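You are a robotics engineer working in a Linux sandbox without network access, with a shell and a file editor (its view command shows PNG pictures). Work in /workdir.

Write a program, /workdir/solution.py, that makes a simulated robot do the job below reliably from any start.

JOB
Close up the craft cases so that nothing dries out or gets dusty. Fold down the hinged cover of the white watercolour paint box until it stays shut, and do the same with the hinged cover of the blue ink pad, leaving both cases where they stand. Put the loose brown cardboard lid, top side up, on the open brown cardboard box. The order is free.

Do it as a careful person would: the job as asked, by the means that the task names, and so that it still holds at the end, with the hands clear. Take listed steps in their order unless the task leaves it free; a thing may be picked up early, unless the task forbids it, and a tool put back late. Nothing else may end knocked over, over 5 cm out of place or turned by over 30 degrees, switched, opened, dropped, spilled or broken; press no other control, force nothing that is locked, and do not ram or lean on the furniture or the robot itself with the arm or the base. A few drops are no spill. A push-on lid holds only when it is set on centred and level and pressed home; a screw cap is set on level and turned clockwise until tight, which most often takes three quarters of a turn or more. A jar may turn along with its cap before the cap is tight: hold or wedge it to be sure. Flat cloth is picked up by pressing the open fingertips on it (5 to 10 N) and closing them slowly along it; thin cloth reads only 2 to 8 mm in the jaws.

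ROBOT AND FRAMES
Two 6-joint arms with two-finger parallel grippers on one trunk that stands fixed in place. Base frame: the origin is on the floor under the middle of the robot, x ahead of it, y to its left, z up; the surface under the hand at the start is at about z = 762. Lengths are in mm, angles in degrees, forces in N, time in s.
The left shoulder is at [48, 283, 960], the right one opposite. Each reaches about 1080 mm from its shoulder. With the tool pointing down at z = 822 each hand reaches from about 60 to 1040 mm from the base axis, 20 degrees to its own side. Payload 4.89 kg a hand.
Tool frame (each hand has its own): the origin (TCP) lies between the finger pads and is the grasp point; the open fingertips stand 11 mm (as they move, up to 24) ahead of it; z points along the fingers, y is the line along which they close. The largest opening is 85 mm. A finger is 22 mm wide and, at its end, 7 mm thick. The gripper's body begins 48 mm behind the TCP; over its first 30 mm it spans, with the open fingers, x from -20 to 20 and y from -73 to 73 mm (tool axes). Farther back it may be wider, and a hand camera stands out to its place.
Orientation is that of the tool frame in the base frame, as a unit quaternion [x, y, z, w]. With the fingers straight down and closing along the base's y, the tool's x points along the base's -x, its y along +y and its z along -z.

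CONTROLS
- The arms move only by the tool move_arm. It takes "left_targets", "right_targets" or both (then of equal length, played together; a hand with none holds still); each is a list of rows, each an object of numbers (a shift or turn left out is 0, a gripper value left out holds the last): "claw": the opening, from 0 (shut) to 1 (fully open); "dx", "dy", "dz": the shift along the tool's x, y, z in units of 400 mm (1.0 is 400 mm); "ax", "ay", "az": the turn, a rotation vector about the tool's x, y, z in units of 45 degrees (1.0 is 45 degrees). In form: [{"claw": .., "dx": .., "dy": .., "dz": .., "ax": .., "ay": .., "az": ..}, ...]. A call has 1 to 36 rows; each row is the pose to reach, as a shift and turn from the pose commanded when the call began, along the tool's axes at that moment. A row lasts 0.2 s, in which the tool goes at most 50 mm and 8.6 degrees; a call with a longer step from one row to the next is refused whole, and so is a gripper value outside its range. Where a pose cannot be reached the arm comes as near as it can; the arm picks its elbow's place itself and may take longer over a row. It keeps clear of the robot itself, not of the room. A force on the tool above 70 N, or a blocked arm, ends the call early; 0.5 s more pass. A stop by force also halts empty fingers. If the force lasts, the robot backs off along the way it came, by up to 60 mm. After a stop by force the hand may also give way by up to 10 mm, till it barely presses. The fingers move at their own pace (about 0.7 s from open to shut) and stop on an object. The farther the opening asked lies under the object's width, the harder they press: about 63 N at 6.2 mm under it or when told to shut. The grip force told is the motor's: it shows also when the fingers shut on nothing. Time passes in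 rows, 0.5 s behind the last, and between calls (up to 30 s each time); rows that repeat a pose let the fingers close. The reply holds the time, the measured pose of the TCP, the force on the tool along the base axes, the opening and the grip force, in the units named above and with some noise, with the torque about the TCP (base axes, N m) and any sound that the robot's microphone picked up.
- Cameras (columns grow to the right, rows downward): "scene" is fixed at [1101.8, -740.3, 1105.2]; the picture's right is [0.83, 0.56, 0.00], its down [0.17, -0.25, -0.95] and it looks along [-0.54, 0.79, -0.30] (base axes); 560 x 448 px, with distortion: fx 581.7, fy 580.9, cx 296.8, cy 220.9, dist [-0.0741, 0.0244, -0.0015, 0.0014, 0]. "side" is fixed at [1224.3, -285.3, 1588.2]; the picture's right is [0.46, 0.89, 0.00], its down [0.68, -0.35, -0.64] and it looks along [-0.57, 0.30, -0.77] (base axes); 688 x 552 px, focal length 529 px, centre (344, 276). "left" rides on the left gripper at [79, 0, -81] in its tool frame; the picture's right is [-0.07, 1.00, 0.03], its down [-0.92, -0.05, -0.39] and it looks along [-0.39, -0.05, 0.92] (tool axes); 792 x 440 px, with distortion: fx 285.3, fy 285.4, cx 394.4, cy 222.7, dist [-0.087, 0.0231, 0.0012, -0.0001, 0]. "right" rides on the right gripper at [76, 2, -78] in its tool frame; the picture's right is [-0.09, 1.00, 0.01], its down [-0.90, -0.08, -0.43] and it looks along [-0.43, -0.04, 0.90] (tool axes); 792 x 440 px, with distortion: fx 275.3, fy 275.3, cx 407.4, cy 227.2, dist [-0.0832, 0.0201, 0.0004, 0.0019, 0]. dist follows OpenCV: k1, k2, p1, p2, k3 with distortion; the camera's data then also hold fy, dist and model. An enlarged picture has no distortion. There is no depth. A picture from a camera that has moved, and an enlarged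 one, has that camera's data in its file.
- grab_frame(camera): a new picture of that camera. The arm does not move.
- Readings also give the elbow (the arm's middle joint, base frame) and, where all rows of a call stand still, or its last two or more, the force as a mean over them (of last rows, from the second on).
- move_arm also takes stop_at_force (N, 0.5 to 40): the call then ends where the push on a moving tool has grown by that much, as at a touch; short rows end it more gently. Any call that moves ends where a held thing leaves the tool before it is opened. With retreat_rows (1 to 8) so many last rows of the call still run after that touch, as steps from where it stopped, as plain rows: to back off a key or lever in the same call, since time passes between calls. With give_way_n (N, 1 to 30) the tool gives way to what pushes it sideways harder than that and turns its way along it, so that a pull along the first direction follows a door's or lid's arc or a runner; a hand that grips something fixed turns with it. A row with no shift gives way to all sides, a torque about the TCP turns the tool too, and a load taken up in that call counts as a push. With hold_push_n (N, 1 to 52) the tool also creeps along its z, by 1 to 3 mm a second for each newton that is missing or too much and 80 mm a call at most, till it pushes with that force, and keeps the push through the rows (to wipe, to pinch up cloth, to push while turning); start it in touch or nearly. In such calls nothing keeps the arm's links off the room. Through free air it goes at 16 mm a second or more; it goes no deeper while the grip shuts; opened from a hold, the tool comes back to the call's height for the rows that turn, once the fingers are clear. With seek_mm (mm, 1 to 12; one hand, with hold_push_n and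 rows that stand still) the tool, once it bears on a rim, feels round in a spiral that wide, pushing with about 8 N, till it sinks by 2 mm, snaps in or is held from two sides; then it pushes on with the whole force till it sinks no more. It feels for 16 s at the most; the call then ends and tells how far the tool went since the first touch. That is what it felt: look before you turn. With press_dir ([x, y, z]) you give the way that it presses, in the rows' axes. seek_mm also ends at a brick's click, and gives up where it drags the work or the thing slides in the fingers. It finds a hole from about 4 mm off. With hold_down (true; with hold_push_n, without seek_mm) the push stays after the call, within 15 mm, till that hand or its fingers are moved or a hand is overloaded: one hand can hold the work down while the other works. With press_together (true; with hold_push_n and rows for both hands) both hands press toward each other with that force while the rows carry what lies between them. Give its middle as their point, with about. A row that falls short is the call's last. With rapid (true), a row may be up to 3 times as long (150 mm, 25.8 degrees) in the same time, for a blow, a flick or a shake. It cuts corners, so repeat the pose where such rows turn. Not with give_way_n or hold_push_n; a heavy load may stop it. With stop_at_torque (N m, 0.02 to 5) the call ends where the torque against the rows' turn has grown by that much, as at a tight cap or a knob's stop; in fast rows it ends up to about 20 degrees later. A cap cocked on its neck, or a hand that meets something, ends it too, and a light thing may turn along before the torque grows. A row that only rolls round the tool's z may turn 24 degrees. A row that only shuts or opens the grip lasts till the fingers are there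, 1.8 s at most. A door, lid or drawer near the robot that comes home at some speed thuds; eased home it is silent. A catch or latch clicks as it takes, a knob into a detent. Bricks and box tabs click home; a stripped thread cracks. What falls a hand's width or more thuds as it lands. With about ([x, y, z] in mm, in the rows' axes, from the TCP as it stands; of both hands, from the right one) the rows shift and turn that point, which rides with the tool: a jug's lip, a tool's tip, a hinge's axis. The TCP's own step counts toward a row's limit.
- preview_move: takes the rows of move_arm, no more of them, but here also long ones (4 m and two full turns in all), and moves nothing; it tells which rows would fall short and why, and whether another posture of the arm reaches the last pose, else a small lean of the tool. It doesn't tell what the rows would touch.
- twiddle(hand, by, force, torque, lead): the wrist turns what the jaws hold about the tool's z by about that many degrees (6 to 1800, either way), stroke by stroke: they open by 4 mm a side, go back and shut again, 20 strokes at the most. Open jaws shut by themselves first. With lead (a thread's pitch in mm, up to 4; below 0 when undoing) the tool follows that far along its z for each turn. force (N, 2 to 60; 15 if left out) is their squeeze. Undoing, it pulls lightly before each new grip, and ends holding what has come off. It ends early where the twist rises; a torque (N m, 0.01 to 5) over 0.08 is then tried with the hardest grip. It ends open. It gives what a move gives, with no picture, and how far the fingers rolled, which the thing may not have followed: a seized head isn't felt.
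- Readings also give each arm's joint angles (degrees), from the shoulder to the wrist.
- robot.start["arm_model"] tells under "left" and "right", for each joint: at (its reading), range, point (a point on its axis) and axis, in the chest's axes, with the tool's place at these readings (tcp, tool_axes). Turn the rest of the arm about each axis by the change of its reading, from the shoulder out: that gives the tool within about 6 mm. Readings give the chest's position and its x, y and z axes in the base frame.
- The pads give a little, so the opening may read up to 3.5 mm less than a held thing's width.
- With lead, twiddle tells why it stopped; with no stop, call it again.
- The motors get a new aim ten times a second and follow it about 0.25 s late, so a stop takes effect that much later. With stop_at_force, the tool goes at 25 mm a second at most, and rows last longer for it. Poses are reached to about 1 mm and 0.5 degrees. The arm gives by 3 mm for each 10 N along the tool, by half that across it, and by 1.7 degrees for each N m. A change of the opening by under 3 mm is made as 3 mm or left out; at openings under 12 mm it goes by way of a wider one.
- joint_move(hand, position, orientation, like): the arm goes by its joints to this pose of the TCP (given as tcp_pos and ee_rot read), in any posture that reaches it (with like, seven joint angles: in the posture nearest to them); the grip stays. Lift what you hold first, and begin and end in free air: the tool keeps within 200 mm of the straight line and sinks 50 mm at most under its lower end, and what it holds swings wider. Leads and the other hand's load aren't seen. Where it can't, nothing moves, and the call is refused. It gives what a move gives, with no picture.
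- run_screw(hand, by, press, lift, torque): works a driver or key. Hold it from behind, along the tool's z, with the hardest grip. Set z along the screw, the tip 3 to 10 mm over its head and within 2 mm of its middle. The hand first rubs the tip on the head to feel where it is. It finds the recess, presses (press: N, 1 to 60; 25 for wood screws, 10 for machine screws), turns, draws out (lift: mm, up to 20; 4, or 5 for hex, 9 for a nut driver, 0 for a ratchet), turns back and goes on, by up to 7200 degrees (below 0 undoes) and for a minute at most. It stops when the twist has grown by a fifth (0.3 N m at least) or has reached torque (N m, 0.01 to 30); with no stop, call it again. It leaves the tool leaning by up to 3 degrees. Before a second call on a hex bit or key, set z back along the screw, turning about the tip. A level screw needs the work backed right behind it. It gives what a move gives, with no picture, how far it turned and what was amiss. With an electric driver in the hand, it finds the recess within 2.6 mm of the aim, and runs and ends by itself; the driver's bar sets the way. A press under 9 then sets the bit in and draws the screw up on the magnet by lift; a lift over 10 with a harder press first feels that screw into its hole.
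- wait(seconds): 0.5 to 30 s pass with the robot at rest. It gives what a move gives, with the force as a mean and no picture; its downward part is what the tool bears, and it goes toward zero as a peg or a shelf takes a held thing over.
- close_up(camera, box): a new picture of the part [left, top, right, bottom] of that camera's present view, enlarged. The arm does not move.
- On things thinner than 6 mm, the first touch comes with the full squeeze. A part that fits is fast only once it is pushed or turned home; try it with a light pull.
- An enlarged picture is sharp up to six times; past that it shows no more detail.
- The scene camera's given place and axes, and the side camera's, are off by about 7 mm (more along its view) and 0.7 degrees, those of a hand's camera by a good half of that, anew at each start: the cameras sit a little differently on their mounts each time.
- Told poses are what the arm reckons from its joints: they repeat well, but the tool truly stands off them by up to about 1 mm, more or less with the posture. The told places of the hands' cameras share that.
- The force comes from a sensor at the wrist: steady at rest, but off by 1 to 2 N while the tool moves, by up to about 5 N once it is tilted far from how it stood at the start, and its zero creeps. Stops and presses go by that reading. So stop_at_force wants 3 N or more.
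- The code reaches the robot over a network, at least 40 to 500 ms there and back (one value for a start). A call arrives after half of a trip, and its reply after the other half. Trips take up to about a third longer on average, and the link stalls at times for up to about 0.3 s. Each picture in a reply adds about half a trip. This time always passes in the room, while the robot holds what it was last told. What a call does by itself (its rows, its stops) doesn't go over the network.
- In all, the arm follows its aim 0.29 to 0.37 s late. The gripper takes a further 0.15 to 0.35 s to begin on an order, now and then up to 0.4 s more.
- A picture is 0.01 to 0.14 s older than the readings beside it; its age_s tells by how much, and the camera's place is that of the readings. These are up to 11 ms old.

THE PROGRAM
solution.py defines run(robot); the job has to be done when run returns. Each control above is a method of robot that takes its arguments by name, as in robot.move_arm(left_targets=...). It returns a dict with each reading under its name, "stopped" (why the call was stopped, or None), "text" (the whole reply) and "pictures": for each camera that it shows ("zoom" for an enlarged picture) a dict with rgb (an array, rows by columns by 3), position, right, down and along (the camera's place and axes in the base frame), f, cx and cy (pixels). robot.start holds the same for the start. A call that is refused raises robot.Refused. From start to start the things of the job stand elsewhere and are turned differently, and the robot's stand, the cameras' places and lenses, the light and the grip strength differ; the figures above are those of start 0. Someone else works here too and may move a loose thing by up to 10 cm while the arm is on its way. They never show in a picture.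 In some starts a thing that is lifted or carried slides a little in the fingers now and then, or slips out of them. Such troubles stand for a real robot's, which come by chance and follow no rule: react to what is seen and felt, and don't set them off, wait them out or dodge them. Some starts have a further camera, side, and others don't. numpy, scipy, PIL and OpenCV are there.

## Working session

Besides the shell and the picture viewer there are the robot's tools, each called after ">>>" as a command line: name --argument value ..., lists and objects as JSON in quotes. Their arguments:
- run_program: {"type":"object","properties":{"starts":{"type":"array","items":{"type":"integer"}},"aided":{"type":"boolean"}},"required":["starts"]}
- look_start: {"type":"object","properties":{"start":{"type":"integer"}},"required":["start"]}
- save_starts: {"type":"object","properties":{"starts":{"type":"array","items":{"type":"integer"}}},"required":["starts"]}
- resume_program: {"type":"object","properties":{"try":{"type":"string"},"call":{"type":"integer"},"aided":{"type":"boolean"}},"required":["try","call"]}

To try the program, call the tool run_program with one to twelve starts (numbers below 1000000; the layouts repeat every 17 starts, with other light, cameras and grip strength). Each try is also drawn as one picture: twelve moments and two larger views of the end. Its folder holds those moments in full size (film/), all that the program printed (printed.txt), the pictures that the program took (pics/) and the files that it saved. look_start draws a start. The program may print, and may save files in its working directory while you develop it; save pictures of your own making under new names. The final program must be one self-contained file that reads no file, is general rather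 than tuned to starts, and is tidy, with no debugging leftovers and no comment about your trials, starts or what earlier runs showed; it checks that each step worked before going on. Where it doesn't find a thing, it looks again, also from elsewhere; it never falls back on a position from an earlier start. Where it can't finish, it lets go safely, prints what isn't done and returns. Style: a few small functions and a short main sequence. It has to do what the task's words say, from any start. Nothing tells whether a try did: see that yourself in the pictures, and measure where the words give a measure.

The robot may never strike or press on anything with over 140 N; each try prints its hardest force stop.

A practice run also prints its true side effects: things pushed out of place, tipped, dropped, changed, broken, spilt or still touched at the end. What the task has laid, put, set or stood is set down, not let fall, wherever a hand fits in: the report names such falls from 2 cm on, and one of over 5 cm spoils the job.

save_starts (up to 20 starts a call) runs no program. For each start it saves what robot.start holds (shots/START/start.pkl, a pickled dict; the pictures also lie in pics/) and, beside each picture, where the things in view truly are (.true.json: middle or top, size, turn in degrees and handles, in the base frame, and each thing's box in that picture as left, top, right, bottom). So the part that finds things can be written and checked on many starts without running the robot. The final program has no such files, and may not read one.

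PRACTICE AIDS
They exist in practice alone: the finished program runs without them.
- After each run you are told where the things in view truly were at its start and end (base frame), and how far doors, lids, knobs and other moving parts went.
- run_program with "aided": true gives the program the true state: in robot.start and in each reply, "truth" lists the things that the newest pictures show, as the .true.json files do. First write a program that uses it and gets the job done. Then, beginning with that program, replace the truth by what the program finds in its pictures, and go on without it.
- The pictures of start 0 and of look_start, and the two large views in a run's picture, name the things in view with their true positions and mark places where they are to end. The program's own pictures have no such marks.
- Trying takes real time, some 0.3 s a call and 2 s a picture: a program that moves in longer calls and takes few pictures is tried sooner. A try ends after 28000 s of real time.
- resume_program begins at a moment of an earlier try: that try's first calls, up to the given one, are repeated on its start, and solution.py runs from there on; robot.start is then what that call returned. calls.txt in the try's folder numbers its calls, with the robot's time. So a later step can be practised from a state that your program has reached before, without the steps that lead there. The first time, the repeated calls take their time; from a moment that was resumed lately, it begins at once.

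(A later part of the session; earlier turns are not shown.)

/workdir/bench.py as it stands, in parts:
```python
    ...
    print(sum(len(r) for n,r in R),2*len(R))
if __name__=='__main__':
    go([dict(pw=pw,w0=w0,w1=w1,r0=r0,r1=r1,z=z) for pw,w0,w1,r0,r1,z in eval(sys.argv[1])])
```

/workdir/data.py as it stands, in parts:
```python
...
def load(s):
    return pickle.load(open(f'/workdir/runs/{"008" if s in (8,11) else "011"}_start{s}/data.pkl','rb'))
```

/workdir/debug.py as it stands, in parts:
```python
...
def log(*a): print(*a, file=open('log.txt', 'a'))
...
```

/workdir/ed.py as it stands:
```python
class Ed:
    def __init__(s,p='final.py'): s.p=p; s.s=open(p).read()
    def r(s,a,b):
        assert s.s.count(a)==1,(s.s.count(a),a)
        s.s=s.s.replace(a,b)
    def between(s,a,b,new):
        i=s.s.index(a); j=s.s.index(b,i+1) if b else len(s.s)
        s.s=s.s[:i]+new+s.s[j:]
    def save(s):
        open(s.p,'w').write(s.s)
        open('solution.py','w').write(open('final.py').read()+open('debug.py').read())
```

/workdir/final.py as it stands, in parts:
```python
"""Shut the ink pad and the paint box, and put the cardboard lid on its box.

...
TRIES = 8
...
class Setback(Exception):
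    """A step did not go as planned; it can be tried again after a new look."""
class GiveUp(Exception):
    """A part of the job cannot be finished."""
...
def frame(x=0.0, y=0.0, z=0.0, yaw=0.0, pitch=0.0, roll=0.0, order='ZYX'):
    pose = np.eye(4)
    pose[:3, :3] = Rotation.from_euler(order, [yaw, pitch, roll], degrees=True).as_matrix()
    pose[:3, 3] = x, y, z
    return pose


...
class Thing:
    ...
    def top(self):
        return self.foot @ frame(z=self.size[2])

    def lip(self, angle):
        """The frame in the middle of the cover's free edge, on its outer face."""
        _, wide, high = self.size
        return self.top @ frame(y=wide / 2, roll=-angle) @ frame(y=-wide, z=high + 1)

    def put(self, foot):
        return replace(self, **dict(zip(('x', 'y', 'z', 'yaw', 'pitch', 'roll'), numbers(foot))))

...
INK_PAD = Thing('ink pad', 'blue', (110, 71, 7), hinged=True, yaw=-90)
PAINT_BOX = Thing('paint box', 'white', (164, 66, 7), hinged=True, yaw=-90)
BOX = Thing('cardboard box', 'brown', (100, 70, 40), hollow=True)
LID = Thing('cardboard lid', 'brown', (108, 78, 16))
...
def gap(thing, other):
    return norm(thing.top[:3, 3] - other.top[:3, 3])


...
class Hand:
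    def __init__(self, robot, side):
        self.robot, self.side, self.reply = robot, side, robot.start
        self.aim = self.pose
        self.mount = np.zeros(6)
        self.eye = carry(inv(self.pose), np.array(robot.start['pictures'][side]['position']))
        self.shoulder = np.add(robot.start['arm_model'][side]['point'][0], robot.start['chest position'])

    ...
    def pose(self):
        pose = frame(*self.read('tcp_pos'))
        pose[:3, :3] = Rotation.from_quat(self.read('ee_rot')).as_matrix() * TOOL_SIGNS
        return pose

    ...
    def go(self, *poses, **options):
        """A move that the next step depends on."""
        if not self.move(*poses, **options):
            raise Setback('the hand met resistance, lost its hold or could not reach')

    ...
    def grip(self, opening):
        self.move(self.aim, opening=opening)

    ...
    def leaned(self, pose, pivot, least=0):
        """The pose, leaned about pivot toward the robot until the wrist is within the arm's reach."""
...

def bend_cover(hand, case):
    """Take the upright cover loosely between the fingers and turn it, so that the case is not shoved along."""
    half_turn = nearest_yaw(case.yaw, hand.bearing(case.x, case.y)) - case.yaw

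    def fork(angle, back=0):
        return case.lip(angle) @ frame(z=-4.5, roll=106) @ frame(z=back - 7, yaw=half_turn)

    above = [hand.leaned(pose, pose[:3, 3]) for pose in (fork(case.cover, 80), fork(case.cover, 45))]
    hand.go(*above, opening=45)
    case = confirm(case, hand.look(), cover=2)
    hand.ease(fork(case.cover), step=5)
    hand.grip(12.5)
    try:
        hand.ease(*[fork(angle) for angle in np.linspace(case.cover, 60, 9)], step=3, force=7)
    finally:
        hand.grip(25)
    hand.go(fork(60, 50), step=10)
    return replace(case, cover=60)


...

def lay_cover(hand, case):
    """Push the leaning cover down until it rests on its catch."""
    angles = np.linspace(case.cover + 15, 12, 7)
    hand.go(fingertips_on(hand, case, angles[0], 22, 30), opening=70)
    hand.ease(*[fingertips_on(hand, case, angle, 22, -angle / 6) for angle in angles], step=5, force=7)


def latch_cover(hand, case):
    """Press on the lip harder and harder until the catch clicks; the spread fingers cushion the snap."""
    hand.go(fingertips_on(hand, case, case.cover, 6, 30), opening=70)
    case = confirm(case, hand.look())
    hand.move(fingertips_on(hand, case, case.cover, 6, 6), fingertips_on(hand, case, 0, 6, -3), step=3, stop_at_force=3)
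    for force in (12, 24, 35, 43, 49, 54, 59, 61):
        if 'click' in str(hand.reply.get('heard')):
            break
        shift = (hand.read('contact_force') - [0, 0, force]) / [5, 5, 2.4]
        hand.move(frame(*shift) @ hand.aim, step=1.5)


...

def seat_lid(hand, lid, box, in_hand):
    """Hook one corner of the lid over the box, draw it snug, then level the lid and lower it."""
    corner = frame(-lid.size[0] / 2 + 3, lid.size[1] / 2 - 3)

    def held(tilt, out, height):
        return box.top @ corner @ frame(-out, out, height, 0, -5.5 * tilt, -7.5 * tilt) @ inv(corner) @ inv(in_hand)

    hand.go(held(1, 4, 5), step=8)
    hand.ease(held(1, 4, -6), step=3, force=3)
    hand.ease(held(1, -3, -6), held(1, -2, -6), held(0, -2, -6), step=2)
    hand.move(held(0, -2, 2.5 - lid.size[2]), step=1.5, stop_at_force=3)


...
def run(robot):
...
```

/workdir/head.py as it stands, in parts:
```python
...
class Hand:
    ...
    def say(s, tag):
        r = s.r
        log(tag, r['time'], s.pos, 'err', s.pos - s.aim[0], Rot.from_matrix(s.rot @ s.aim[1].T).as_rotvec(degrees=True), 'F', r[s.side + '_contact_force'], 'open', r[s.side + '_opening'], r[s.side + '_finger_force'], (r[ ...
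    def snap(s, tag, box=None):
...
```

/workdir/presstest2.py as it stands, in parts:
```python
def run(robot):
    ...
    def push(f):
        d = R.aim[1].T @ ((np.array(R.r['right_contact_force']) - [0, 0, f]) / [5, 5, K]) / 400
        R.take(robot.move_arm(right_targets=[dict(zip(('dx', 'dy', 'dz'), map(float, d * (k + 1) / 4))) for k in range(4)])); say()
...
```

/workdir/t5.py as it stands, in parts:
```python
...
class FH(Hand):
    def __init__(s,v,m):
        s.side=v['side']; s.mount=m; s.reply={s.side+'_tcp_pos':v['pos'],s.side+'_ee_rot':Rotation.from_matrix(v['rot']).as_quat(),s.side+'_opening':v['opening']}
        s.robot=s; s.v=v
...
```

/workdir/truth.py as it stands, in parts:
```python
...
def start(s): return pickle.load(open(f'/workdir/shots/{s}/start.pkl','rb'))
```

```bash
cd /workdir && cat > e2.py <<'E'
from ed import Ed
e=Ed()
e.r("""        if attempt == TRIES:
            raise GiveUp('its cover does not stay shut')
""","""        if attempt == TRIES or case.cover > 140:
            raise GiveUp(f'its cover is still open by {case.cover:.0f} degrees')
""")
e.save()
E
python e2.py; cat > dry.py <<'E'
import final as F, pickle, sys, inspect, collections
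from final import *
S=pickle.load(open('shots/0/start.pkl','rb'))
J=[0,1,3,4,5,6]
def rod(a,t):
    K=np.array([[0,-a[2],a[1]],[a[2],0,-a[0]],[-a[1],a[0],0]]); return np.eye(3)+np.sin(t)*K+(1-np.cos(t))*K@K
class Arm:
    def __init__(s,side):
        m=S['arm_model'][side]; s.at=np.array(m['at'])[J]; s.rg=np.array(m['range'])[J]; s.p=np.array(m['point'])[J]+S['chest position']; s.a=np.array(m['axis'])[J]; s.a/=norm(s.a,axis=1,keepdims=True)
        s.T0=np.eye(4); s.T0[:3,3]=np.add(m['tcp'],S['chest position']); s.T0[:3,:3]=Rotation.from_matrix(np.array(m['tool_axes']).T).as_matrix(); s.q=s.at.copy(); s.T=s.T0.copy(); s.o=85
    def fk(s,q):
        R=np.eye(3); t=np.zeros(3); P=[];A=[]
        for p,a,d in zip(s.p,s.a,np.radians(q-s.at)):
            P.append(R@p+t);A.append(R@a); r=rod(a,d); t=t+R@(p-r@p); R=R@r
        T=np.eye(4);T[:3,:3]=R;T[:3,3]=t
        return T@s.T0,np.array(P),np.array(A)
    def ik(s,G):
        q=s.q.copy()
        for i in range(25):
            T,P,A=s.fk(q); e=np.r_[G[:3,3]-T[:3,3],300*cv2.Rodrigues(G[:3,:3]@T[:3,:3].T)[0][:,0]]
            if norm(e)<0.3: break
            Jm=np.c_[np.cross(A,T[:3,3]-P),300*A].T
            q=np.clip(q+np.degrees(np.linalg.solve(Jm.T@Jm+20*np.eye(6),Jm.T@e)).clip(-15,15),s.rg[:,0]+3,s.rg[:,1]-3)
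        s.q=q; s.P=P; s.T=G; return norm(e)
class Robot:
    class Refused(Exception): pass
    def __init__(s): s.start=S; s.arms={k:Arm(k) for k in('left','right')}; s.bad=collections.Counter(); s.lo=np.full(6,1e9); s.hi=-s.lo; s.sep=1e9; s.low=1e9; s.rows=0
    def move_arm(s,left_targets=None,right_targets=None,**o):
        side='left' if left_targets else 'right'; a=s.arms[side]; T0=a.T.copy()
        for r in left_targets or right_targets:
            D=np.eye(4); D[:3,3]=[400*r[k] for k in('dx','dy','dz')]; D[:3,:3]=Rotation.from_rotvec([45*r[k] for k in('ax','ay','az')],degrees=True).as_matrix()
            G=T0@D; d=inv(a.T)@G; s.rows+=1
            assert norm(d[:3,3])<50 and np.degrees(norm(cv2.Rodrigues(d[:3,:3])[0]))<8.6
            e=a.ik(G); a.o=85*r.get('claw',a.o/85)
            if e>2: s.bad[('/'.join(f.function for f in inspect.stack(0)[2:5] if f.function not in('go','ease')),side,tuple(np.flatnonzero((a.q<a.rg[:,0]+4)|(a.q>a.rg[:,1]-4)).tolist()))]+=1
            s.lo=np.minimum(s.lo,a.q); s.hi=np.maximum(s.hi,a.q); s.low=min(s.low,a.P[2:,2].min())
            b=s.arms['right' if side=='left' else 'left']
            if hasattr(b,'P'): s.sep=min(s.sep,norm(a.P[2:,None]-b.P[None,2:],axis=2).min())
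        return {'stopped':None,'heard':'click',side+'_tcp_pos':a.T[:3,3],side+'_ee_rot':Rotation.from_matrix(a.T[:3,:3]).as_quat(),side+'_contact_force':[0,0,0],side+'_opening':a.o,side+'_finger_force':float(a.o<77.4)}
W={}
F.Hand.look=lambda s: type('V',(),{'screens':[]})()
F.sightings=lambda t,*a: [W[t.name]]
F.recognise=lambda t,*a: W[t.name]
F.confirm=lambda t,*a,**k: t
F.find_in_hand=lambda t,*a: t
def after(n,f):
    g=getattr(F,n)
    def h(*a):
        r=g(*a); f(*a); return r
    setattr(F,n,h)
def cov(c): return lambda h,t: W.__setitem__(t.name,replace(t,cover=c))
after('bend_cover',cov(60)); after('lay_cover',cov(4)); after('latch_cover',cov(0))
after('seat_lid',lambda h,l,b,*a: W.__setitem__(l.name,l.put(b.top@frame(z=-12))))
def layout(rng):
    U=rng.uniform; z=U(752,771); yaw=U(-99,-81); x,y=U(660,880),U(-420,-160); d=frame(yaw=yaw)[:2,0]*-250
    W.update({'ink pad':replace(INK_PAD,x=x,y=y,z=z,yaw=yaw,cover=101.8),'paint box':replace(PAINT_BOX,x=x+d[0],y=y+d[1],z=z,yaw=yaw,cover=101.5)})
    while 1:
        l=replace(LID,x=U(520,900),y=U(80,680),z=z,yaw=U(-90,90)); b=replace(BOX,x=U(530,850),y=l.y+U(-420,120),z=z,yaw=U(-90,90))
        if gap(l,b)>115 and b.y>-150: break
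    W.update({l.name:l,b.name:b})
if __name__=='__main__':
    lo=np.full(6,1e9); hi=-lo; sep=low=1e9
    for seed in range(int(sys.argv[1]),int(sys.argv[2])):
        layout(np.random.default_rng(seed)); desc=[(round(t.x),round(t.y),round(t.yaw)) for t in W.values()]
        r=Robot(); F.run(r); lo=np.minimum(lo,r.lo); hi=np.maximum(hi,r.hi); sep=min(sep,r.sep); low=min(low,r.low)
        if r.bad or r.sep<220: print(seed,desc,dict(r.bad),round(r.sep),flush=True)
    print(lo.round(),hi.round(),sep,low)
E
export OMP_NUM_THREADS=1; time (python dry.py 0 40 > o1.txt & python dry.py 40 80 > o2.txt; wait); cat o1.txt o2.txt | cut -c1-420
```

```text
0 [(669, -416, -94), (687, -166, -94), (829, 628, 19), (763, 501, 78)] {} 215
1 [(692, -173, -82), (656, 74, -82), (638, 334, 59), (661, 211, -85)] {} 215
2 [(839, -396, -94), (855, -147, -94), (748, 517, -56), (548, 246, 28)] {} 215
3 [(836, -269, -95), (857, -19, -95), (628, 469, 35), (624, 50, 85)] {} 215
4 [(875, -399, -90), (874, -149, -90), (751, 306, 54), (586, 357, 8)] {} 215
5 [(773, -346, -84), (749, -97, -84), (540, 310, -16), (544, -84, 90)] {} 215
6 [(741, -323, -93), (753, -73, -93), (895, 460, 31), (636, 407, -68)] {} 215
7 [(831, -361, -83), (800, -113, -83), (634, 604, -89), (793, 615, -6)] {} 215
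8 [(730, -215, -81), (692, 32, -81), (851, 315, -11), (649, -48, -4)] {} 215
9 [(793, -218, -94), (809, 32, -94), (792, 629, 65), (824, 224, -11)] {} 215
10 [(842, -381, -95), (865, -132, -95), (715, 162, 34), (799, -29, 82)] {} 215
11 [(792, -413, -90), (792, -163, -90), (660, 387, 29), (618, 41, 52)] {} 215
12 [(702, -373, -82), (667, -126, -82), (521, 405, -71), (613, 210, -8)] {} 215
13 [(838, -352, -84), (811, -104, -84), (717, 150, 57), (689, -136, 50)] {} 215
14 [(815, -196, -93), (826, 53, -93), (764, 409, 47), (759, 241, 13)] {} 215
15 [(736, -408, -84), (711, -160, -84), (737, 168, 39), (641, -5, 86)] {} 215
16 [(681, -329, -91), (686, -80, -91), (590, 497, -62), (751, 595, 87)] {} 215
17 [(783, -324, -96), (809, -76, -96), (602, 311, -13), (726, 289, -87)] {} 215
18 [(722, -398, -86), (705, -149, -86), (889, 418, 26), (715, 255, -68)] {} 215
19 [(720, -404, -82), (687, -157, -82), (638, 511, 51), (702, 259, 75)] {} 215
20 [(687, -284, -91), (690, -34, -91), (675, 123, -72), (846, 78, -9)] {} 215
21 [(816, -397, -88), (808, -147, -88), (760, 668, -14), (566, 766, 32)] {} 215
22 [(679, -250, -95), (703, -1, -95), (695, 673, 63), (798, 280, 10)] {} 215
23 [(688, -390, -87), (677, -141, -87), (768, 592, -54), (600, 559, -5)] {} 215
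24 [(786, -288, -92), (794, -38, -92), (734, 422, 67), (558, 403, 58)] {} 215
25 [(708, -324, -99), (747, -77, -99), (811, 630, -26), (781, 289, 8)] {} 215
26 [(675, -235, -95), (696, 14, -95), (829, 409, 24), (584, 288, -58)] {} 215
27 [(687, -336, -93), (701, -86, -93), (874, 554, -88), (594, 292, 80)] {} 215
28 [(828, -412, -83), (798, -163, -83), (539, 278, 68), (834, 145, 51)] {} 215
29 [(774, -351, -90), (774, -101, -90), (708, 244, 47), (841, 152, 20)] {} 215
30 [(680, -266, -91), (686, -16, -91), (817, 601, -31), (565, 396, 16)] {} 215
31 [(808, -297, -98), (842, -49, -98), (777, 104, -81), (586, 212, -36)] {} 215
32 [(743, -336, -89), (737, -86, -89), (640, 406, 18), (822, 206, 9)] {} 215
33 [(860, -354, -89), (854, -104, -89), (744, 295, 46), (704, -15, 3)] {} 215
34 [(713, -251, -83), (684, -2, -83), (704, 553, 69), (818, 414, 84)] {} 215
35 [(866, -174, -91), (869, 76, -91), (557, 81, -8), (821, 98, 73)] {} 215
36 [(857, -315, -92), (865, -65, -92), (780, 387, 6), (810, 100, -64)] {} 215
37 [(675, -237, -87), (662, 12, -87), (641, 350, 87), (551, 29, -71)] {} 215
38 [(818, -255, -95), (838, -6, -95), (874, 104, 60), (689, -80, -3)] {} 215
39 [(690, -340, -89), (687, -90, -89), (740, 555, -63), (603, 643, 30)] {} 215
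[ -61.  -15.   10.   81.   72. -119.] [ 45.  79. 139. 210. 118.  83.] 215.45648284946222 911.8894566224614
40 [(867, -404, -87), (852, -155, -87), (782, 633, -4), (638, 538, 42)] {} 215
41 [(688, -205, -85), (667, 44, -85), (843, 290, 2), (723, 53, 22)] {} 215
42 [(849, -239, -91), (854, 11, -91), (556, 665, 47), (782, 315, -9)] {('bend_cover', 'left', (2,)): 2, ('grip/bend_cover/h', 'left', (2,)): 1} 215
43 [(664, -202, -98), (700, 46, -98), (743, 215, 45), (614, 22, -9)] {} 215
44 [(749, -168, -94), (768, 81, -94), (823, 620, 4), (593, 298, 62)] {} 215
45 [(828, -209, -89), (826, 41, -89), (714, 548, 53), (720, 348, 31)] {} 215
46 [(720, -258, -98), (753, -11, -98), (875, 131, 23), (778, -13, 45)] {} 215
47 [(762, -393, -85), (742, -144, -85), (887, 272, -54), (804, 130, -58)] {} 215
48 [(773, -239, -88), (766, 10, -88), (774, 506, 43), (628, 97, 47)] {} 215
49 [(746, -258, -88), (739, -8, -88), (769, 88, 50), (849, -57, -70)] {} 215
50 [(781, -167, -84), (754, 82, -84), (610, 468, -78), (708, 265, -42)] {} 215
51 [(716, -362, -93), (731, -113, -93), (819, 210, 55), (764, 18, -1)] {} 215
52 [(774, -418, -89), (768, -168, -89), (729, 661, -18), (535, 373, 80)] {} 215
53 [(733, -177, -86), (716, 72, -86), (560, 480, 57), (751, 599, 48)] {} 215
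54 [(678, -270, -90), (676, -20, -90), (700, 507, -64), (585, 502, -21)] {} 215
55 [(708, -360, -83), (679, -112, -83), (707, 532, 37), (833, 149, -2)] {} 215
56 [(876, -232, -99), (914, 16, -99), (727, 221, 19), (645, 119, -43)] {('bend_cover', 'left', (2,)): 9, ('bend_cover', 'left', ()): 5, ('grip/bend_cover/h', 'left', (2,)): 1, ('withdraw/shut_case/run', 'left', ()): 1, ('withdraw/shut_case/run', 'left', (2,)): 3, ('look_at/measure/locate', 'left', (2,)): 10, ('look_at/measure/locate', 'left', ()): 2} 215
57 [(845, -332, -91), (848, -82, -91), (670, 174, -13), (762, -89, -29)] {} 215
58 [(713, -366, -83), (684, -118, -83), (841, 164, -35), (574, 29, 77)] {} 215
59 [(686, -322, -84), (660, -73, -84), (859, 551, 28), (606, 164, 26)] {} 215
60 [(672, -162, -99), (709, 85, -99), (848, 410, 84), (847, 203, -32)] {} 215
61 [(808, -236, -85), (786, 13, -85), (685, 678, 90), (833, 362, 33)] {} 215
62 [(832, -345, -86), (812, -96, -86), (592, 506, 57), (786, 525, -17)] {} 215
63 [(703, -289, -81), (665, -42, -81), (596, 183, -24), (622, -13, 88)] {} 215
64 [(674, -337, -90), (673, -87, -90), (679, 413, 35), (545, 512, 11)] {} 215
65 [(742, -361, -90), (741, -111, -90), (878, 437, -40), (544, 95, -88)] {} 215
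66 [(676, -258, -87), (661, -8, -87), (700, 589, -71), (670, 418, 74)] {} 215
67 [(773, -343, -97), (802, -94, -97), (747, 339, -35), (644, -33, 74)] {} 215
68 [(808, -257, -84), (781, -9, -84), (891, 496, -67), (698, 406, -58)] {} 215
69 [(850, -229, -90), (848, 21, -90), (701, 570, 8), (670, 155, 32)] {} 215
70 [(731, -169, -86), (713, 80, -86), (801, 355, -53), (531, 358, -48)] {} 215
71 [(827, -255, -90), (825, -5, -90), (727, 634, -40), (581, 399, -54)] {} 215
72 [(711, -390, -99), (750, -143, -99), (792, 266, 13), (547, 4, 82)] {} 215
73 [(719, -164, -94), (735, 86, -94), (813, 275, 55), (567, 364, -87)] {} 215
74 [(809, -246, -90), (807, 4, -90), (716, 657, 21), (843, 663, -86)] {} 215
75 [(806, -242, -96), (833, 6, -96), (677, 574, -86), (574, 686, 89)] {} 215
76 [(810, -233, -81), (772, 15, -81), (550, 265, 11), (839, -34, -27)] {} 196
77 [(714, -333, -89), (710, -83, -89), (641, 314, 54), (559, 96, 52)] {} 215
78 [(774, -202, -83), (741, 46, -83), (872, 148, -12), (829, 8, -38)] {} 215
79 [(863, -411, -98), (897, -163, -98), (714, 451, -70), (543, 546, -80)] {} 215
[ -55.  -15.    5.   44.   72. -120.] [ 53. 106. 136. 208. 116.  86.] 195.8932694054808 557.8982731337364
real	0m17.999s
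user	0m34.707s
sys	0m0.181s
```

```bash
cd /workdir && cat > e3.py <<'E'
from ed import Ed
e=Ed()
e.r("[(660, -400), (590, -170), (670, 30)","[(590, -170), (660, -400), (670, 30)")
e.r("[(780, -260), (540, -50), (570, -520)","[(540, -50), (780, -260), (570, -520)")
e.r("rest = frame(450, self.shoulder[1], 1020)","rest = frame(450, 1.25 * self.shoulder[1], 1020)")
e.r("""        return case.lip(angle) @ frame(z=-4.5, roll=106) @ frame(z=back - 7, yaw=half_turn)

    above = [hand.leaned(pose, pose[:3, 3]) for pose in (fork(case.cover, 80), fork(case.cover, 45))]
    hand.go(*above, opening=45)
""","""        pose = case.lip(angle) @ frame(z=-4.5, roll=106) @ frame(z=back - 7, yaw=half_turn)
        return hand.leaned(pose, pose[:3, 3])

    hand.go(fork(case.cover, 80), fork(case.cover, 45), opening=45)
""")
e.save()
E
python e3.py; sed -i 's/r.sep<220/r.sep<260/' dry.py; export OMP_NUM_THREADS=1; (python dry.py 0 150 > o1.txt & python dry.py 150 300 > o2.txt; wait); cat o1.txt o2.txt | cut -c1-320
cat > droptest.py <<'E'

# ---- drop test
import os
_rng = np.random.default_rng()
shut_case = lambda *a: None
_go = Hand.go; _state = {'n': 0}
def _g(s, *p, **k):
    if k.get('step') == 25 and not _state['n']:
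        _state['n'] = 1
        way = s.aim[:2, 3] - p[0][:2, 3]; way /= norm(way)
        d = _rng.uniform(*DROP_RANGE)
        _go(s, frame(*(way * d)) @ p[0], **k); s.grip(85); log('DROP', d, [t for t in s.reply.get('truth', []) if 'gift' in t['name']])
        raise Setback('test drop')
    return _go(s, *p, **k)
Hand.go = _g
E
(cat final.py debug.py droptest.py; echo "DROP_RANGE=(0,100)") > solution.py
```

```text
56 [(876, -232, -99), (914, 16, -99), (727, 221, 19), (645, 119, -43)] {('withdraw/shut_case/run', 'left', ()): 1, ('withdraw/shut_case/run', 'left', (2,)): 3, ('look_at/measure/locate', 'left', ()): 4, ('look_at/measure/locate', 'left', (2,)): 8} 430
81 [(861, -261, -95), (883, -12, -95), (689, 382, -6), (561, 112, -82)] {('withdraw/shut_case/run', 'right', (2,)): 3, ('look_at/measure/locate', 'right', ()): 1, ('look_at/measure/locate', 'right', (2,)): 4, ('withdraw/park/nearest_hand', 'right', ()): 1} 430
111 [(771, -249, -96), (797, 0, -96), (812, 146, 54), (840, -141, -54)] {('pick_lid/fit_lid', 'right', (2,)): 2, ('pick_lid', 'right', ()): 9, ('pick_lid', 'right', (2,)): 8, ('grip/squeeze_lightly/pick_lid', 'right', ()): 8, ('grip/squeeze_lightly/pick_lid', 'right', (2,)): 8, ('fit_lid/cap_box', 'right', ()): 3, ('fi
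[ -61.  -14.    5.   57.   71. -120.] [ 53. 101. 139. 210. 118.  86.] 275.76024352783577 620.5840026026889
168 [(840, -210, -98), (876, 37, -98), (749, 289, -73), (688, -76, -14)] {('withdraw/shut_case/run', 'left', (2,)): 1} 430
176 [(865, -194, -96), (893, 54, -96), (832, 296, 58), (588, -9, 35)] {('withdraw/shut_case/run', 'left', (2,)): 2, ('look_at/measure/locate', 'left', (2,)): 3} 430
190 [(878, -250, -98), (911, -2, -98), (744, 614, 21), (568, 596, 89)] {('withdraw/shut_case/run', 'right', (2,)): 4, ('look_at/measure/locate', 'right', (2,)): 9, ('look_at/measure/locate', 'right', ()): 2, ('withdraw/park/nearest_hand', 'right', (2,)): 3} 430
215 [(879, -198, -98), (914, 49, -98), (642, 218, -51), (731, 312, 52)] {('withdraw/shut_case/run', 'left', (2,)): 3, ('withdraw/shut_case/run', 'left', ()): 1, ('look_at/measure/locate', 'left', (2,)): 7, ('look_at/measure/locate', 'left', ()): 1} 430
221 [(859, -246, -94), (877, 4, -94), (641, 607, -36), (594, 241, 27)] {('withdraw/shut_case/run', 'left', (2,)): 1, ('withdraw/shut_case/run', 'left', ()): 1, ('look_at/measure/locate', 'left', (2,)): 3} 430
227 [(698, -323, -90), (699, -73, -90), (844, 288, -80), (841, -65, -58)] {('fit_lid/cap_box', 'left', ()): 1, ('fit_lid/cap_box', 'left', (2,)): 2, ('seat_lid/h', 'left', (2,)): 2, ('seat_lid/h', 'left', ()): 2, ('withdraw/cap_box/run', 'left', (2,)): 5, ('withdraw/cap_box/run', 'left', ()): 2} 430
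228 [(770, -346, -91), (774, -96, -91), (805, 271, -18), (838, -91, 86)] {('fit_lid/cap_box', 'left', (2,)): 1, ('fit_lid/cap_box', 'left', ()): 1, ('seat_lid/h', 'left', (2,)): 5, ('seat_lid/h', 'left', ()): 1, ('seat_lid', 'left', (2,)): 14, ('seat_lid', 'left', ()): 3, ('seat_lid/h/fit_lid', 'left', ()): 3, ('seat_l
236 [(862, -229, -93), (877, 21, -93), (672, 438, -70), (718, 122, 61)] {('withdraw/shut_case/run', 'left', (2,)): 2, ('look_at/measure/locate', 'left', (2,)): 2} 430
246 [(832, -233, -93), (846, 17, -93), (812, 208, 61), (840, -142, -59)] {('fit_lid/cap_box', 'left', (2,)): 2, ('fit_lid/cap_box', 'left', ()): 2, ('fit_lid/cap_box', 'left', (1, 2)): 1, ('seat_lid/h', 'left', (1, 2, 3)): 4, ('seat_lid/h', 'left', ()): 2, ('seat_lid', 'left', ()): 9, ('seat_lid', 'left', (1, 2, 3)): 8
247 [(792, -270, -86), (773, -21, -86), (683, 278, 2), (772, -139, -21)] {('fit_lid/cap_box', 'left', (2,)): 2, ('seat_lid/h', 'left', ()): 1, ('withdraw/cap_box/run', 'left', (2,)): 3} 394
265 [(838, -230, -97), (870, 18, -97), (827, 188, -83), (671, -96, -53)] {('withdraw/shut_case/run', 'left', (2,)): 1, ('look_at/measure/locate', 'left', (2,)): 1} 423
295 [(872, -185, -98), (906, 63, -98), (598, 272, -12), (782, -27, 17)] {('withdraw/shut_case/run', 'left', (2,)): 1, ('withdraw/shut_case/run', 'left', ()): 1, ('look_at/measure/locate', 'left', (2,)): 5} 430
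[ -57.  -14.    5.  -63.   38. -115.] [ 47. 109. 139. 210. 134.  90.] 361.1007687970216 541.9168666729495
```

>>> run_program --starts '[0,3,5,6,7,10]' --aided true

```text
start 0: the program ran to its end; ended at 182 s after 98 calls; force stops 0; side effects: none; picture: runs/028_start0/film.png
truly, at the start (base frame, mm): gift box lid middle [810.0, 427.0, 770.0], turned -83.0 degrees; gift box middle [818.0, 57.0, 782.0], turned -8.0 degrees; ink pad lid middle [832.0, -368.0, 805.0], turned to 100.2 degrees (shut 0.0, open 180.0); paint box lid middle [850.0, -119.0, 803.0], turned to 100.5 degrees (shut 0.0, open 180.0); ink pad middle [786.0, -364.0, 769.0], turned -95.0 degrees; pen cap middle [959.0, 229.0, 768.0], turned -176.0 degrees; felt pen middle [955.0, 283.0, 769.0], turned -176.0 degrees; paint box middle [806.0, -115.0, 768.0], turned -95.0 degrees
truly, at the end (base frame, mm): gift box lid middle [820.0, 55.0, 798.0], turned -8.0 degrees; gift box middle [819.0, 55.0, 782.0], turned -8.0 degrees; ink pad lid middle [832.0, -368.0, 805.0], turned to 100.2 degrees (shut 0.0, open 180.0); paint box lid middle [850.0, -119.0, 803.0], turned to 100.5 degrees (shut 0.0, open 180.0); ink pad middle [786.0, -364.0, 769.0], turned -95.0 degrees
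truly, parts that move: ink pad lid turns from 0 (shut) to 180 (open) degrees: 100.2 at the start, 100.2 to 100.2 on the way, 100.2 at the end; paint box lid turns from 0 (shut) to 180 (open) degrees: 100.5 at the start, 100.5 to 100.5 on the way, 100.5 at the end; peg's sprung half turns from 0 (shut) to 14 (open) degrees: -0 at the start, -0 to -0 on the way, -0 at the end; lamp switch turns from -12 (shut) to 12 (open) degrees: 12 at the start, 12 to 12 on the way, 12 at the end; peg's sprung half turns from 0 (shut) to 14 (open) degrees: -0 at the start, -0 to -0 on the way, -0 at the end; peg's sprung half turns from 0 (shut) to 14 (open) degrees: -0 at the start, -0 to -0 on the way, -0 at the end
Looking again: test drop.

start 3: the program ran to its end; ended at 191 s after 102 calls; force stops 0; side effects: none; picture: runs/028_start3/film.png
truly, at the start (base frame, mm): gift box lid middle [804.0, 513.0, 768.0], turned -127.0 degrees; gift box middle [634.0, 218.0, 780.0], turned 57.0 degrees; ink pad lid middle [822.0, -348.0, 802.0], turned to 100.2 degrees (shut 0.0, open 180.0); paint box lid middle [830.0, -98.0, 801.0], turned to 100.8 degrees (shut 0.0, open 180.0); ink pad middle [775.0, -346.0, 766.0], turned -92.0 degrees; paint box middle [785.0, -96.0, 765.0], turned -92.0 degrees
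truly, at the end (base frame, mm): gift box lid middle [636.0, 219.0, 796.0], turned -123.0 degrees; gift box middle [635.0, 219.0, 780.0], turned 57.0 degrees; ink pad lid middle [822.0, -348.0, 802.0], turned to 100.2 degrees (shut 0.0, open 180.0); paint box lid middle [830.0, -98.0, 801.0], turned to 100.8 degrees (shut 0.0, open 180.0); ink pad middle [775.0, -346.0, 766.0], turned -92.0 degrees
truly, parts that move: ink pad lid turns from 0 (shut) to 180 (open) degrees: 100.2 at the start, 100.2 to 100.2 on the way, 100.2 at the end; paint box lid turns from 0 (shut) to 180 (open) degrees: 100.8 at the start, 100.8 to 100.8 on the way, 100.8 at the end; lamp head turns from -20 (shut) to 70 (open) degrees: 27.6 at the start, 27.6 to 27.6 on the way, 27.6 at the end; peg's sprung half turns from 0 (shut) to 14 (open) degrees: -0 at the start, -0 to -0 on the way, -0 at the end; lamp switch turns from -12 (shut) to 12 (open) degrees: 12 at the start, 12 to 12 on the way, 12 at the end; peg's sprung half turns from 0 (shut) to 14 (open) degrees: -0 at the start, -0 to -0 on the way, -0 at the end; peg's sprung half turns from 0 (shut) to 14 (open) degrees: -0 at the start, -0 to -0 on the way, -0 at the end
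Looking again: test drop.

start 5: the program ran to its end; ended at 178 s after 90 calls; force stops 0; side effects: none; picture: runs/028_start5/film.png
truly, at the start (base frame, mm): gift box lid middle [631.0, 419.0, 775.0], turned 3.0 degrees; gift box middle [741.0, 208.0, 787.0], turned 82.0 degrees; ink pad lid middle [797.0, -325.0, 810.0], turned to 100.2 degrees (shut 0.0, open 180.0); paint box lid middle [785.0, -75.0, 804.0], turned to 100.2 degrees (shut 0.0, open 180.0); ink pad middle [750.0, -326.0, 774.0], turned -89.0 degrees; paint box middle [744.0, -76.0, 772.0], turned -89.0 degrees; pen cap middle [861.0, 282.0, 773.0], turned -170.0 degrees; felt pen middle [851.0, 335.0, 773.0], turned -170.0 degrees; glue cap middle [970.0, -391.0, 841.0], turned -89.0 degrees; peg's sprung half middle [960.0, 286.0, 777.0], turned to -0.0 degrees (shut 0.0, open 14.0); clothes peg middle [959.0, 292.0, 771.0], turned -82.0 degrees; glue stick middle [970.0, -391.0, 810.0], turned -89.0 degrees; paper circle middle [907.0, -473.0, 767.0], its own corners [[887.0, -454.0, 767.0], [888.0, -492.0, 767.0], [926.0, -491.0, 767.0], [925.0, -453.0, 767.0]], 100% lying open
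truly, at the end (base frame, mm): gift box lid middle [744.0, 209.0, 803.0], turned -98.0 degrees; gift box middle [743.0, 208.0, 787.0], turned 82.0 degrees; ink pad lid middle [797.0, -325.0, 810.0], turned to 100.2 degrees (shut 0.0, open 180.0); paint box lid middle [785.0, -75.0, 804.0], turned to 100.2 degrees (shut 0.0, open 180.0); ink pad middle [750.0, -326.0, 774.0], turned -89.0 degrees
truly, parts that move: ink pad lid turns from 0 (shut) to 180 (open) degrees: 100.2 at the start, 100.2 to 100.2 on the way, 100.2 at the end; paint box lid turns from 0 (shut) to 180 (open) degrees: 100.2 at the start, 100.2 to 100.2 on the way, 100.2 at the end; peg's sprung half turns from 0 (shut) to 14 (open) degrees: -0 at the start, -0 to -0 on the way, -0 at the end; glue stick knob turns from 0 (shut) to 360 (open) degrees: -0 at the start, -0 to -0 on the way, -0 at the end; lamp switch turns from -12 (shut) to 12 (open) degrees: 12 at the start, 12 to 12 on the way, 12 at the end; lamp head turns from -20 (shut) to 70 (open) degrees: 27.6 at the start, 27.6 to 27.6 on the way, 27.6 at the end; peg's sprung half turns from 0 (shut) to 14 (open) degrees: -0 at the start, -0 to -0 on the way, -0 at the end; peg's sprung half turns from 0 (shut) to 14 (open) degrees: -0 at the start, -0 to -0 on the way, -0 at the end
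Looking again: test drop.

start 6: the program ran to its end; ended at 203 s after 104 calls; force stops 0; side effects: none; picture: runs/028_start6/film.png
truly, at the start (base frame, mm): gift box lid middle [744.0, 450.0, 774.0], turned -176.0 degrees; gift box middle [609.0, 86.0, 786.0], turned -110.0 degrees; ink pad lid middle [810.0, -237.0, 809.0], turned to 100.2 degrees (shut 0.0, open 180.0); paint box lid middle [798.0, 13.0, 807.0], turned to 100.6 degrees (shut 0.0, open 180.0); pen cap middle [864.0, 371.0, 772.0], turned -169.0 degrees; ink pad middle [763.0, -239.0, 773.0], turned -88.0 degrees; felt pen middle [853.0, 424.0, 772.0], turned -169.0 degrees; paint box middle [753.0, 11.0, 772.0], turned -88.0 degrees; peg's sprung half middle [927.0, 409.0, 777.0], turned to -0.0 degrees (shut 0.0, open 14.0); clothes peg middle [923.0, 413.0, 770.0], turned -49.0 degrees; paper strip middle [1007.0, 271.0, 767.0], its own corners [[1144.0, 325.0, 767.0], [862.0, 243.0, 767.0], [870.0, 218.0, 766.0], [1151.0, 299.0, 767.0]], 100% lying open; paper strip middle [1008.0, 253.0, 767.0], its own corners [[1151.0, 289.0, 767.0], [859.0, 240.0, 767.0], [865.0, 214.0, 769.0], [1158.0, 263.0, 767.0]], 100% lying open; paper strip middle [1014.0, 244.0, 767.0], its own corners [[1162.0, 258.0, 767.0], [865.0, 251.0, 768.0], [866.0, 226.0, 768.0], [1163.0, 236.0, 767.0]], 100% lying open; paper strip middle [1015.0, 217.0, 767.0], its own corners [[1163.0, 234.0, 767.0], [866.0, 225.0, 767.0], [867.0, 199.0, 767.0], [1164.0, 208.0, 767.0]], 100% lying open; paper strip middle [1013.0, 180.0, 767.0], its own corners [[1162.0, 174.0, 768.0], [868.0, 212.0, 768.0], [864.0, 185.0, 767.0], [1158.0, 148.0, 768.0]], 100% lying open; paper strip middle [1016.0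, 189.0, 767.0], its own corners [[1164.0, 206.0, 769.0], [867.0, 196.0, 767.0], [868.0, 170.0, 767.0], [1164.0, 184.0, 769.0]], 100% lying open
truly, at the end (base frame, mm): gift box lid middle [606.0, 84.0, 802.0], turned 69.0 degrees; gift box middle [607.0, 85.0, 786.0], turned -111.0 degrees; ink pad lid middle [810.0, -237.0, 809.0], turned to 100.2 degrees (shut 0.0, open 180.0); paint box lid middle [798.0, 13.0, 807.0], turned to 100.6 degrees (shut 0.0, open 180.0)
truly, parts that move: ink pad lid turns from 0 (shut) to 180 (open) degrees: 100.2 at the start, 100.2 to 100.2 on the way, 100.2 at the end; paint box lid turns from 0 (shut) to 180 (open) degrees: 100.6 at the start, 100.6 to 100.6 on the way, 100.6 at the end; peg's sprung half turns from 0 (shut) to 14 (open) degrees: -0 at the start, -0 to -0 on the way, -0 at the end; lamp head turns from -20 (shut) to 70 (open) degrees: 27.6 at the start, 27.6 to 27.6 on the way, 27.6 at the end; peg's sprung half turns from 0 (shut) to 14 (open) degrees: -0 at the start, -0 to -0 on the way, -0 at the end; peg's sprung half turns from 0 (shut) to 14 (open) degrees: -0 at the start, -0 to -0 on the way, -0 at the end; lamp switch turns from -12 (shut) to 12 (open) degrees: 12 at the start, 12 to 12 on the way, 12 at the end
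Looking again: test drop.

start 7: the program ran to its end; ended at 180 s after 94 calls; force stops 0; side effects: none; picture: runs/028_start7/film.png
truly, at the start (base frame, mm): gift box lid middle [586.0, 379.0, 764.0], turned -62.0 degrees; gift box middle [639.0, 82.0, 776.0], turned 87.0 degrees; ink pad lid middle [831.0, -191.0, 799.0], turned to 100.2 degrees (shut 0.0, open 180.0); paint box lid middle [799.0, 57.0, 797.0], turned to 100.5 degrees (shut 0.0, open 180.0); ink pad middle [785.0, -197.0, 763.0], turned -83.0 degrees; glue cap middle [1009.0, -240.0, 830.0], turned -83.0 degrees; paper circle middle [954.0, -327.0, 756.0], its own corners [[933.0, -311.0, 756.0], [938.0, -348.0, 756.0], [976.0, -344.0, 756.0], [971.0, -306.0, 756.0]], 100% lying open; glue stick middle [1009.0, -240.0, 799.0], turned -83.0 degrees; paint box middle [754.0, 51.0, 762.0], turned -83.0 degrees; glue stick knob middle [1009.0, -240.0, 762.0], turned to -0.0 degrees (shut 0.0, open 360.0); pen cap middle [835.0, 419.0, 762.0], turned -164.0 degrees; paper slip middle [959.0, -448.0, 756.0], its own corners [[913.0, -403.0, 756.0], [933.0, -506.0, 756.0], [1005.0, -492.0, 756.0], [985.0, -389.0, 756.0]], 100% lying open; felt pen middle [820.0, 471.0, 762.0], turned -164.0 degrees; paper strip middle [1035.0, -61.0, 756.0], its own corners [[1113.0, 67.0, 757.0], [938.0, -174.0, 757.0], [959.0, -190.0, 757.0], [1133.0, 52.0, 757.0]], 100% lying open
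truly, at the end (base frame, mm): gift box lid middle [638.0, 80.0, 792.0], turned -92.0 degrees; gift box middle [638.0, 80.0, 776.0], turned 87.0 degrees; ink pad lid middle [831.0, -191.0, 799.0], turned to 100.2 degrees (shut 0.0, open 180.0); paint box lid middle [799.0, 57.0, 797.0], turned to 100.5 degrees (shut 0.0, open 180.0)
truly, parts that move: ink pad lid turns from 0 (shut) to 180 (open) degrees: 100.2 at the start, 100.2 to 100.2 on the way, 100.2 at the end; paint box lid turns from 0 (shut) to 180 (open) degrees: 100.5 at the start, 100.5 to 100.5 on the way, 100.5 at the end; glue stick knob turns from 0 (shut) to 360 (open) degrees: -0 at the start, -0 to -0 on the way, -0 at the end; lamp head turns from -20 (shut) to 70 (open) degrees: 27.6 at the start, 27.6 to 27.6 on the way, 27.6 at the end; peg's sprung half turns from 0 (shut) to 14 (open) degrees: -0 at the start, -0 to -0 on the way, -0 at the end; peg's sprung half turns from 0 (shut) to 14 (open) degrees: -0 at the start, -0 to -0 on the way, -0 at the end; peg's sprung half turns from 0 (shut) to 14 (open) degrees: -0 at the start, -0 to -0 on the way, -0 at the end
Looking again: test drop.

start 10: the program ran to its end; ended at 175 s after 92 calls; force stops 0; side effects: none; picture: runs/028_start10/film.png
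truly, at the start (base frame, mm): gift box lid middle [721.0, 344.0, 774.0], turned -67.0 degrees; gift box middle [735.0, 178.0, 786.0], turned -104.0 degrees; ink pad lid middle [793.0, -358.0, 809.0], turned to 100.2 degrees (shut 0.0, open 180.0); paint box lid middle [812.0, -108.0, 804.0], turned to 100.2 degrees (shut 0.0, open 180.0); ink pad middle [747.0, -353.0, 773.0], turned -96.0 degrees; paper circle middle [884.0, -518.0, 766.0], its own corners [[867.0, -497.0, 766.0], [863.0, -535.0, 766.0], [901.0, -538.0, 766.0], [904.0, -501.0, 766.0]], 100% lying open; glue cap middle [956.0, -445.0, 840.0], turned -96.0 degrees; glue stick middle [956.0, -445.0, 809.0], turned -96.0 degrees; paper slip middle [862.0, -636.0, 766.0], its own corners [[826.0, -582.0, 766.0], [823.0, -687.0, 766.0], [897.0, -690.0, 766.0], [900.0, -585.0, 766.0]], 100% lying open; glue stick knob middle [956.0, -445.0, 772.0], turned to -0.0 degrees (shut 0.0, open 360.0); paint box middle [772.0, -104.0, 771.0], turned -96.0 degrees; wooden disc middle [824.0, -760.0, 769.0], turned -84.0 degrees; mixing dish middle [949.0, -675.0, 777.0], turned -130.0 degrees
truly, at the end (base frame, mm): gift box lid middle [733.0, 176.0, 802.0], turned -104.0 degrees; gift box middle [734.0, 177.0, 786.0], turned -104.0 degrees; ink pad lid middle [793.0, -358.0, 809.0], turned to 100.2 degrees (shut 0.0, open 180.0); paint box lid middle [812.0, -108.0, 804.0], turned to 100.2 degrees (shut 0.0, open 180.0); ink pad middle [747.0, -353.0, 773.0], turned -96.0 degrees
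truly, parts that move: ink pad lid turns from 0 (shut) to 180 (open) degrees: 100.2 at the start, 100.2 to 100.2 on the way, 100.2 at the end; paint box lid turns from 0 (shut) to 180 (open) degrees: 100.2 at the start, 100.2 to 100.2 on the way, 100.2 at the end; glue stick knob turns from 0 (shut) to 360 (open) degrees: -0 at the start, -0 to -0 on the way, -0 at the end; lamp switch turns from -12 (shut) to 12 (open) degrees: 12 at the start, 12 to 12 on the way, 12 at the end; peg's sprung half turns from 0 (shut) to 14 (open) degrees: -0 at the start, -0 to -0 on the way, -0 at the end; peg's sprung half turns from 0 (shut) to 14 (open) degrees: -0 at the start, -0 to -0 on the way, -0 at the end; peg's sprung half turns from 0 (shut) to 14 (open) degrees: -0 at the start, -0 to -0 on the way, -0 at the end
Looking again: test drop.
```

```bash
cd /workdir && for d in runs/028_*; do echo $d; grep "DROP\|REC cardboard lid" $d/log.txt | sed "s/'size[^y]*//g; s/'foot_top[^}]*//g; s/'name': //g" | cut -c1-200 | tail -n +2; done
```

```text
runs/028_start0
DROP 65.25757207556104 [{'gift box lid', 'centre': [846.0, 123.0, 790.0], yaw': -15.0, 'tilt': 32, }, {'gift box', 'centre': [818.0, 57.0, 782.0], yaw': -8.0, 'tilt': 0, }]
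REC cardboard lid [14, 15, 16] ('ard lid (845.6,118.5,784.6) yaw -15.5 pr 0.1,-32.0 sc 0.996 cov 0.0', [0.84, 0.77, 0.79]) [ 1.8  1.1 -7.4 -0.  -0.1 -0. ] 1.6
REC cardboard lid [21, 22, 23] ('ard lid (820.4,54.6,790.4) yaw -8.5 pr 0.3,-0.1 sc 1.005 cov 0.0', [0.86, 0.85, 0.88]) [ 2.4  1.6 -6.9 -0.1 -0.2  0.1] 1.6
runs/028_start10
DROP 34.42111930609553 [{'gift box lid', 'centre': [724.0, 178.0, 813.0], yaw': -104.0, 'tilt': 13, }, {'gift box', 'centre': [735.0, 178.0, 786.0], yaw': -104.0, 'tilt': 0, }]
REC cardboard lid [14, 15, 16] ('ard lid (725.9,178.3,804.3) yaw -103.8 pr 7.2,11.5 sc 0.999 cov 0.0', [0.88, 0.89, 0.89]) [-2.  -1.9 -1.3 -0.  -0.   0.2] 1.5
REC cardboard lid [21, 22, 23] ('ard lid (733.7,176.0,793.2) yaw -103.9 pr 0.2,0.0 sc 0.999 cov 0.0', [0.89, 0.88, 0.89]) [-1.5 -2.  -1.6 -0.  -0.1  0.1] 1.4
runs/028_start3
DROP 8.427738437394815 [{'gift box lid', 'centre': [672.0, 278.0, 788.0], yaw': -123.0, 'tilt': 22, }, {'gift box', 'centre': [634.0, 218.0, 780.0], yaw': 57.0, 'tilt': 0, }]
REC cardboard lid [14, 15, 16] ('ard lid (670.3,275.5,779.4) yaw 57.1 pr 21.8,0.5 sc 0.979 cov 0.0', [0.86, 0.86, 0.88]) [ 3.3 -2.6 -1.4  0.1  0.2  0.3] 1.5
REC cardboard lid [21, 22, 23] ('ard lid (636.4,219.3,786.4) yaw 57.0 pr -0.1,0.1 sc 0.999 cov 0.0', [0.89, 0.87, 0.86]) [ 3.6 -3.5  2.4  0.   0.2  0.3] 1.6
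runs/028_start5
DROP 56.9066603679089 [{'gift box lid', 'centre': [691.0, 228.0, 796.0], yaw': -111.0, 'tilt': 35, }, {'gift box', 'centre': [741.0, 208.0, 787.0], yaw': 82.0, 'tilt': 0, }]
REC cardboard lid [14, 15, 16] ('ard lid (695.7,226.4,788.4) yaw 69.2 pr 0.2,-34.1 sc 0.992 cov 0.0', [0.86, 0.84, 0.88]) [0.2 0.9 1.5 0.  0.1 0. ] 1.6
REC cardboard lid [21, 22, 23] ('ard lid (742.9,208.6,794.9) yaw 82.1 pr -0.2,-0.3 sc 0.996 cov 0.0', [0.89, 0.84, 0.85]) [ 0.9  0.6  3.5  0.  -0.   0.1] 1.4
runs/028_start6
DROP 13.581903835348374 [{'gift box lid', 'centre': [606.0, 64.0, 812.0], yaw': 69.0, 'tilt': 13, }, {'gift box', 'centre': [609.0, 86.0, 786.0], yaw': -110.0, 'tilt': 0, }]
REC cardboard lid [14, 15, 16] ('ard lid (605.2,64.6,803.2) yaw 68.7 pr -8.6,10.2 sc 1.004 cov 0.0', [0.75, 0.72, 0.79]) [-1.  -1.   2.4 -0.  -0.1 -0. ] 1.6
REC cardboard lid [21, 22, 23] ('ard lid (606.4,83.6,793.8) yaw 69.3 pr -0.3,-0.4 sc 0.998 cov 0.0', [0.75, 0.73, 0.75]) [-0.8 -1.1  1.9 -0.  -0.1 -0. ] 1.6
runs/028_start7
DROP 52.4130928692226 [{'gift box lid', 'centre': [629.0, 100.0, 801.0], yaw': -94.0, 'tilt': 14, }, {'gift box', 'centre': [639.0, 82.0, 776.0], yaw': 87.0, 'tilt': 0, }]
REC cardboard lid [14, 15, 16] ('ard lid (630.0,98.1,793.1) yaw -94.4 pr -7.8,11.7 sc 1.004 cov 0.0', [0.82, 0.74, 0.82]) [ 2.8  1.3  2.6  0.   0.1 -0.1] 1.6
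REC cardboard lid [21, 22, 23] ('ard lid (637.5,79.1,783.7) yaw -92.8 pr 0.1,0.1 sc 1.003 cov 0.0', [0.84, 0.81, 0.81]) [ 2.6  1.6  2.8  0.   0.2 -0. ] 1.5
```

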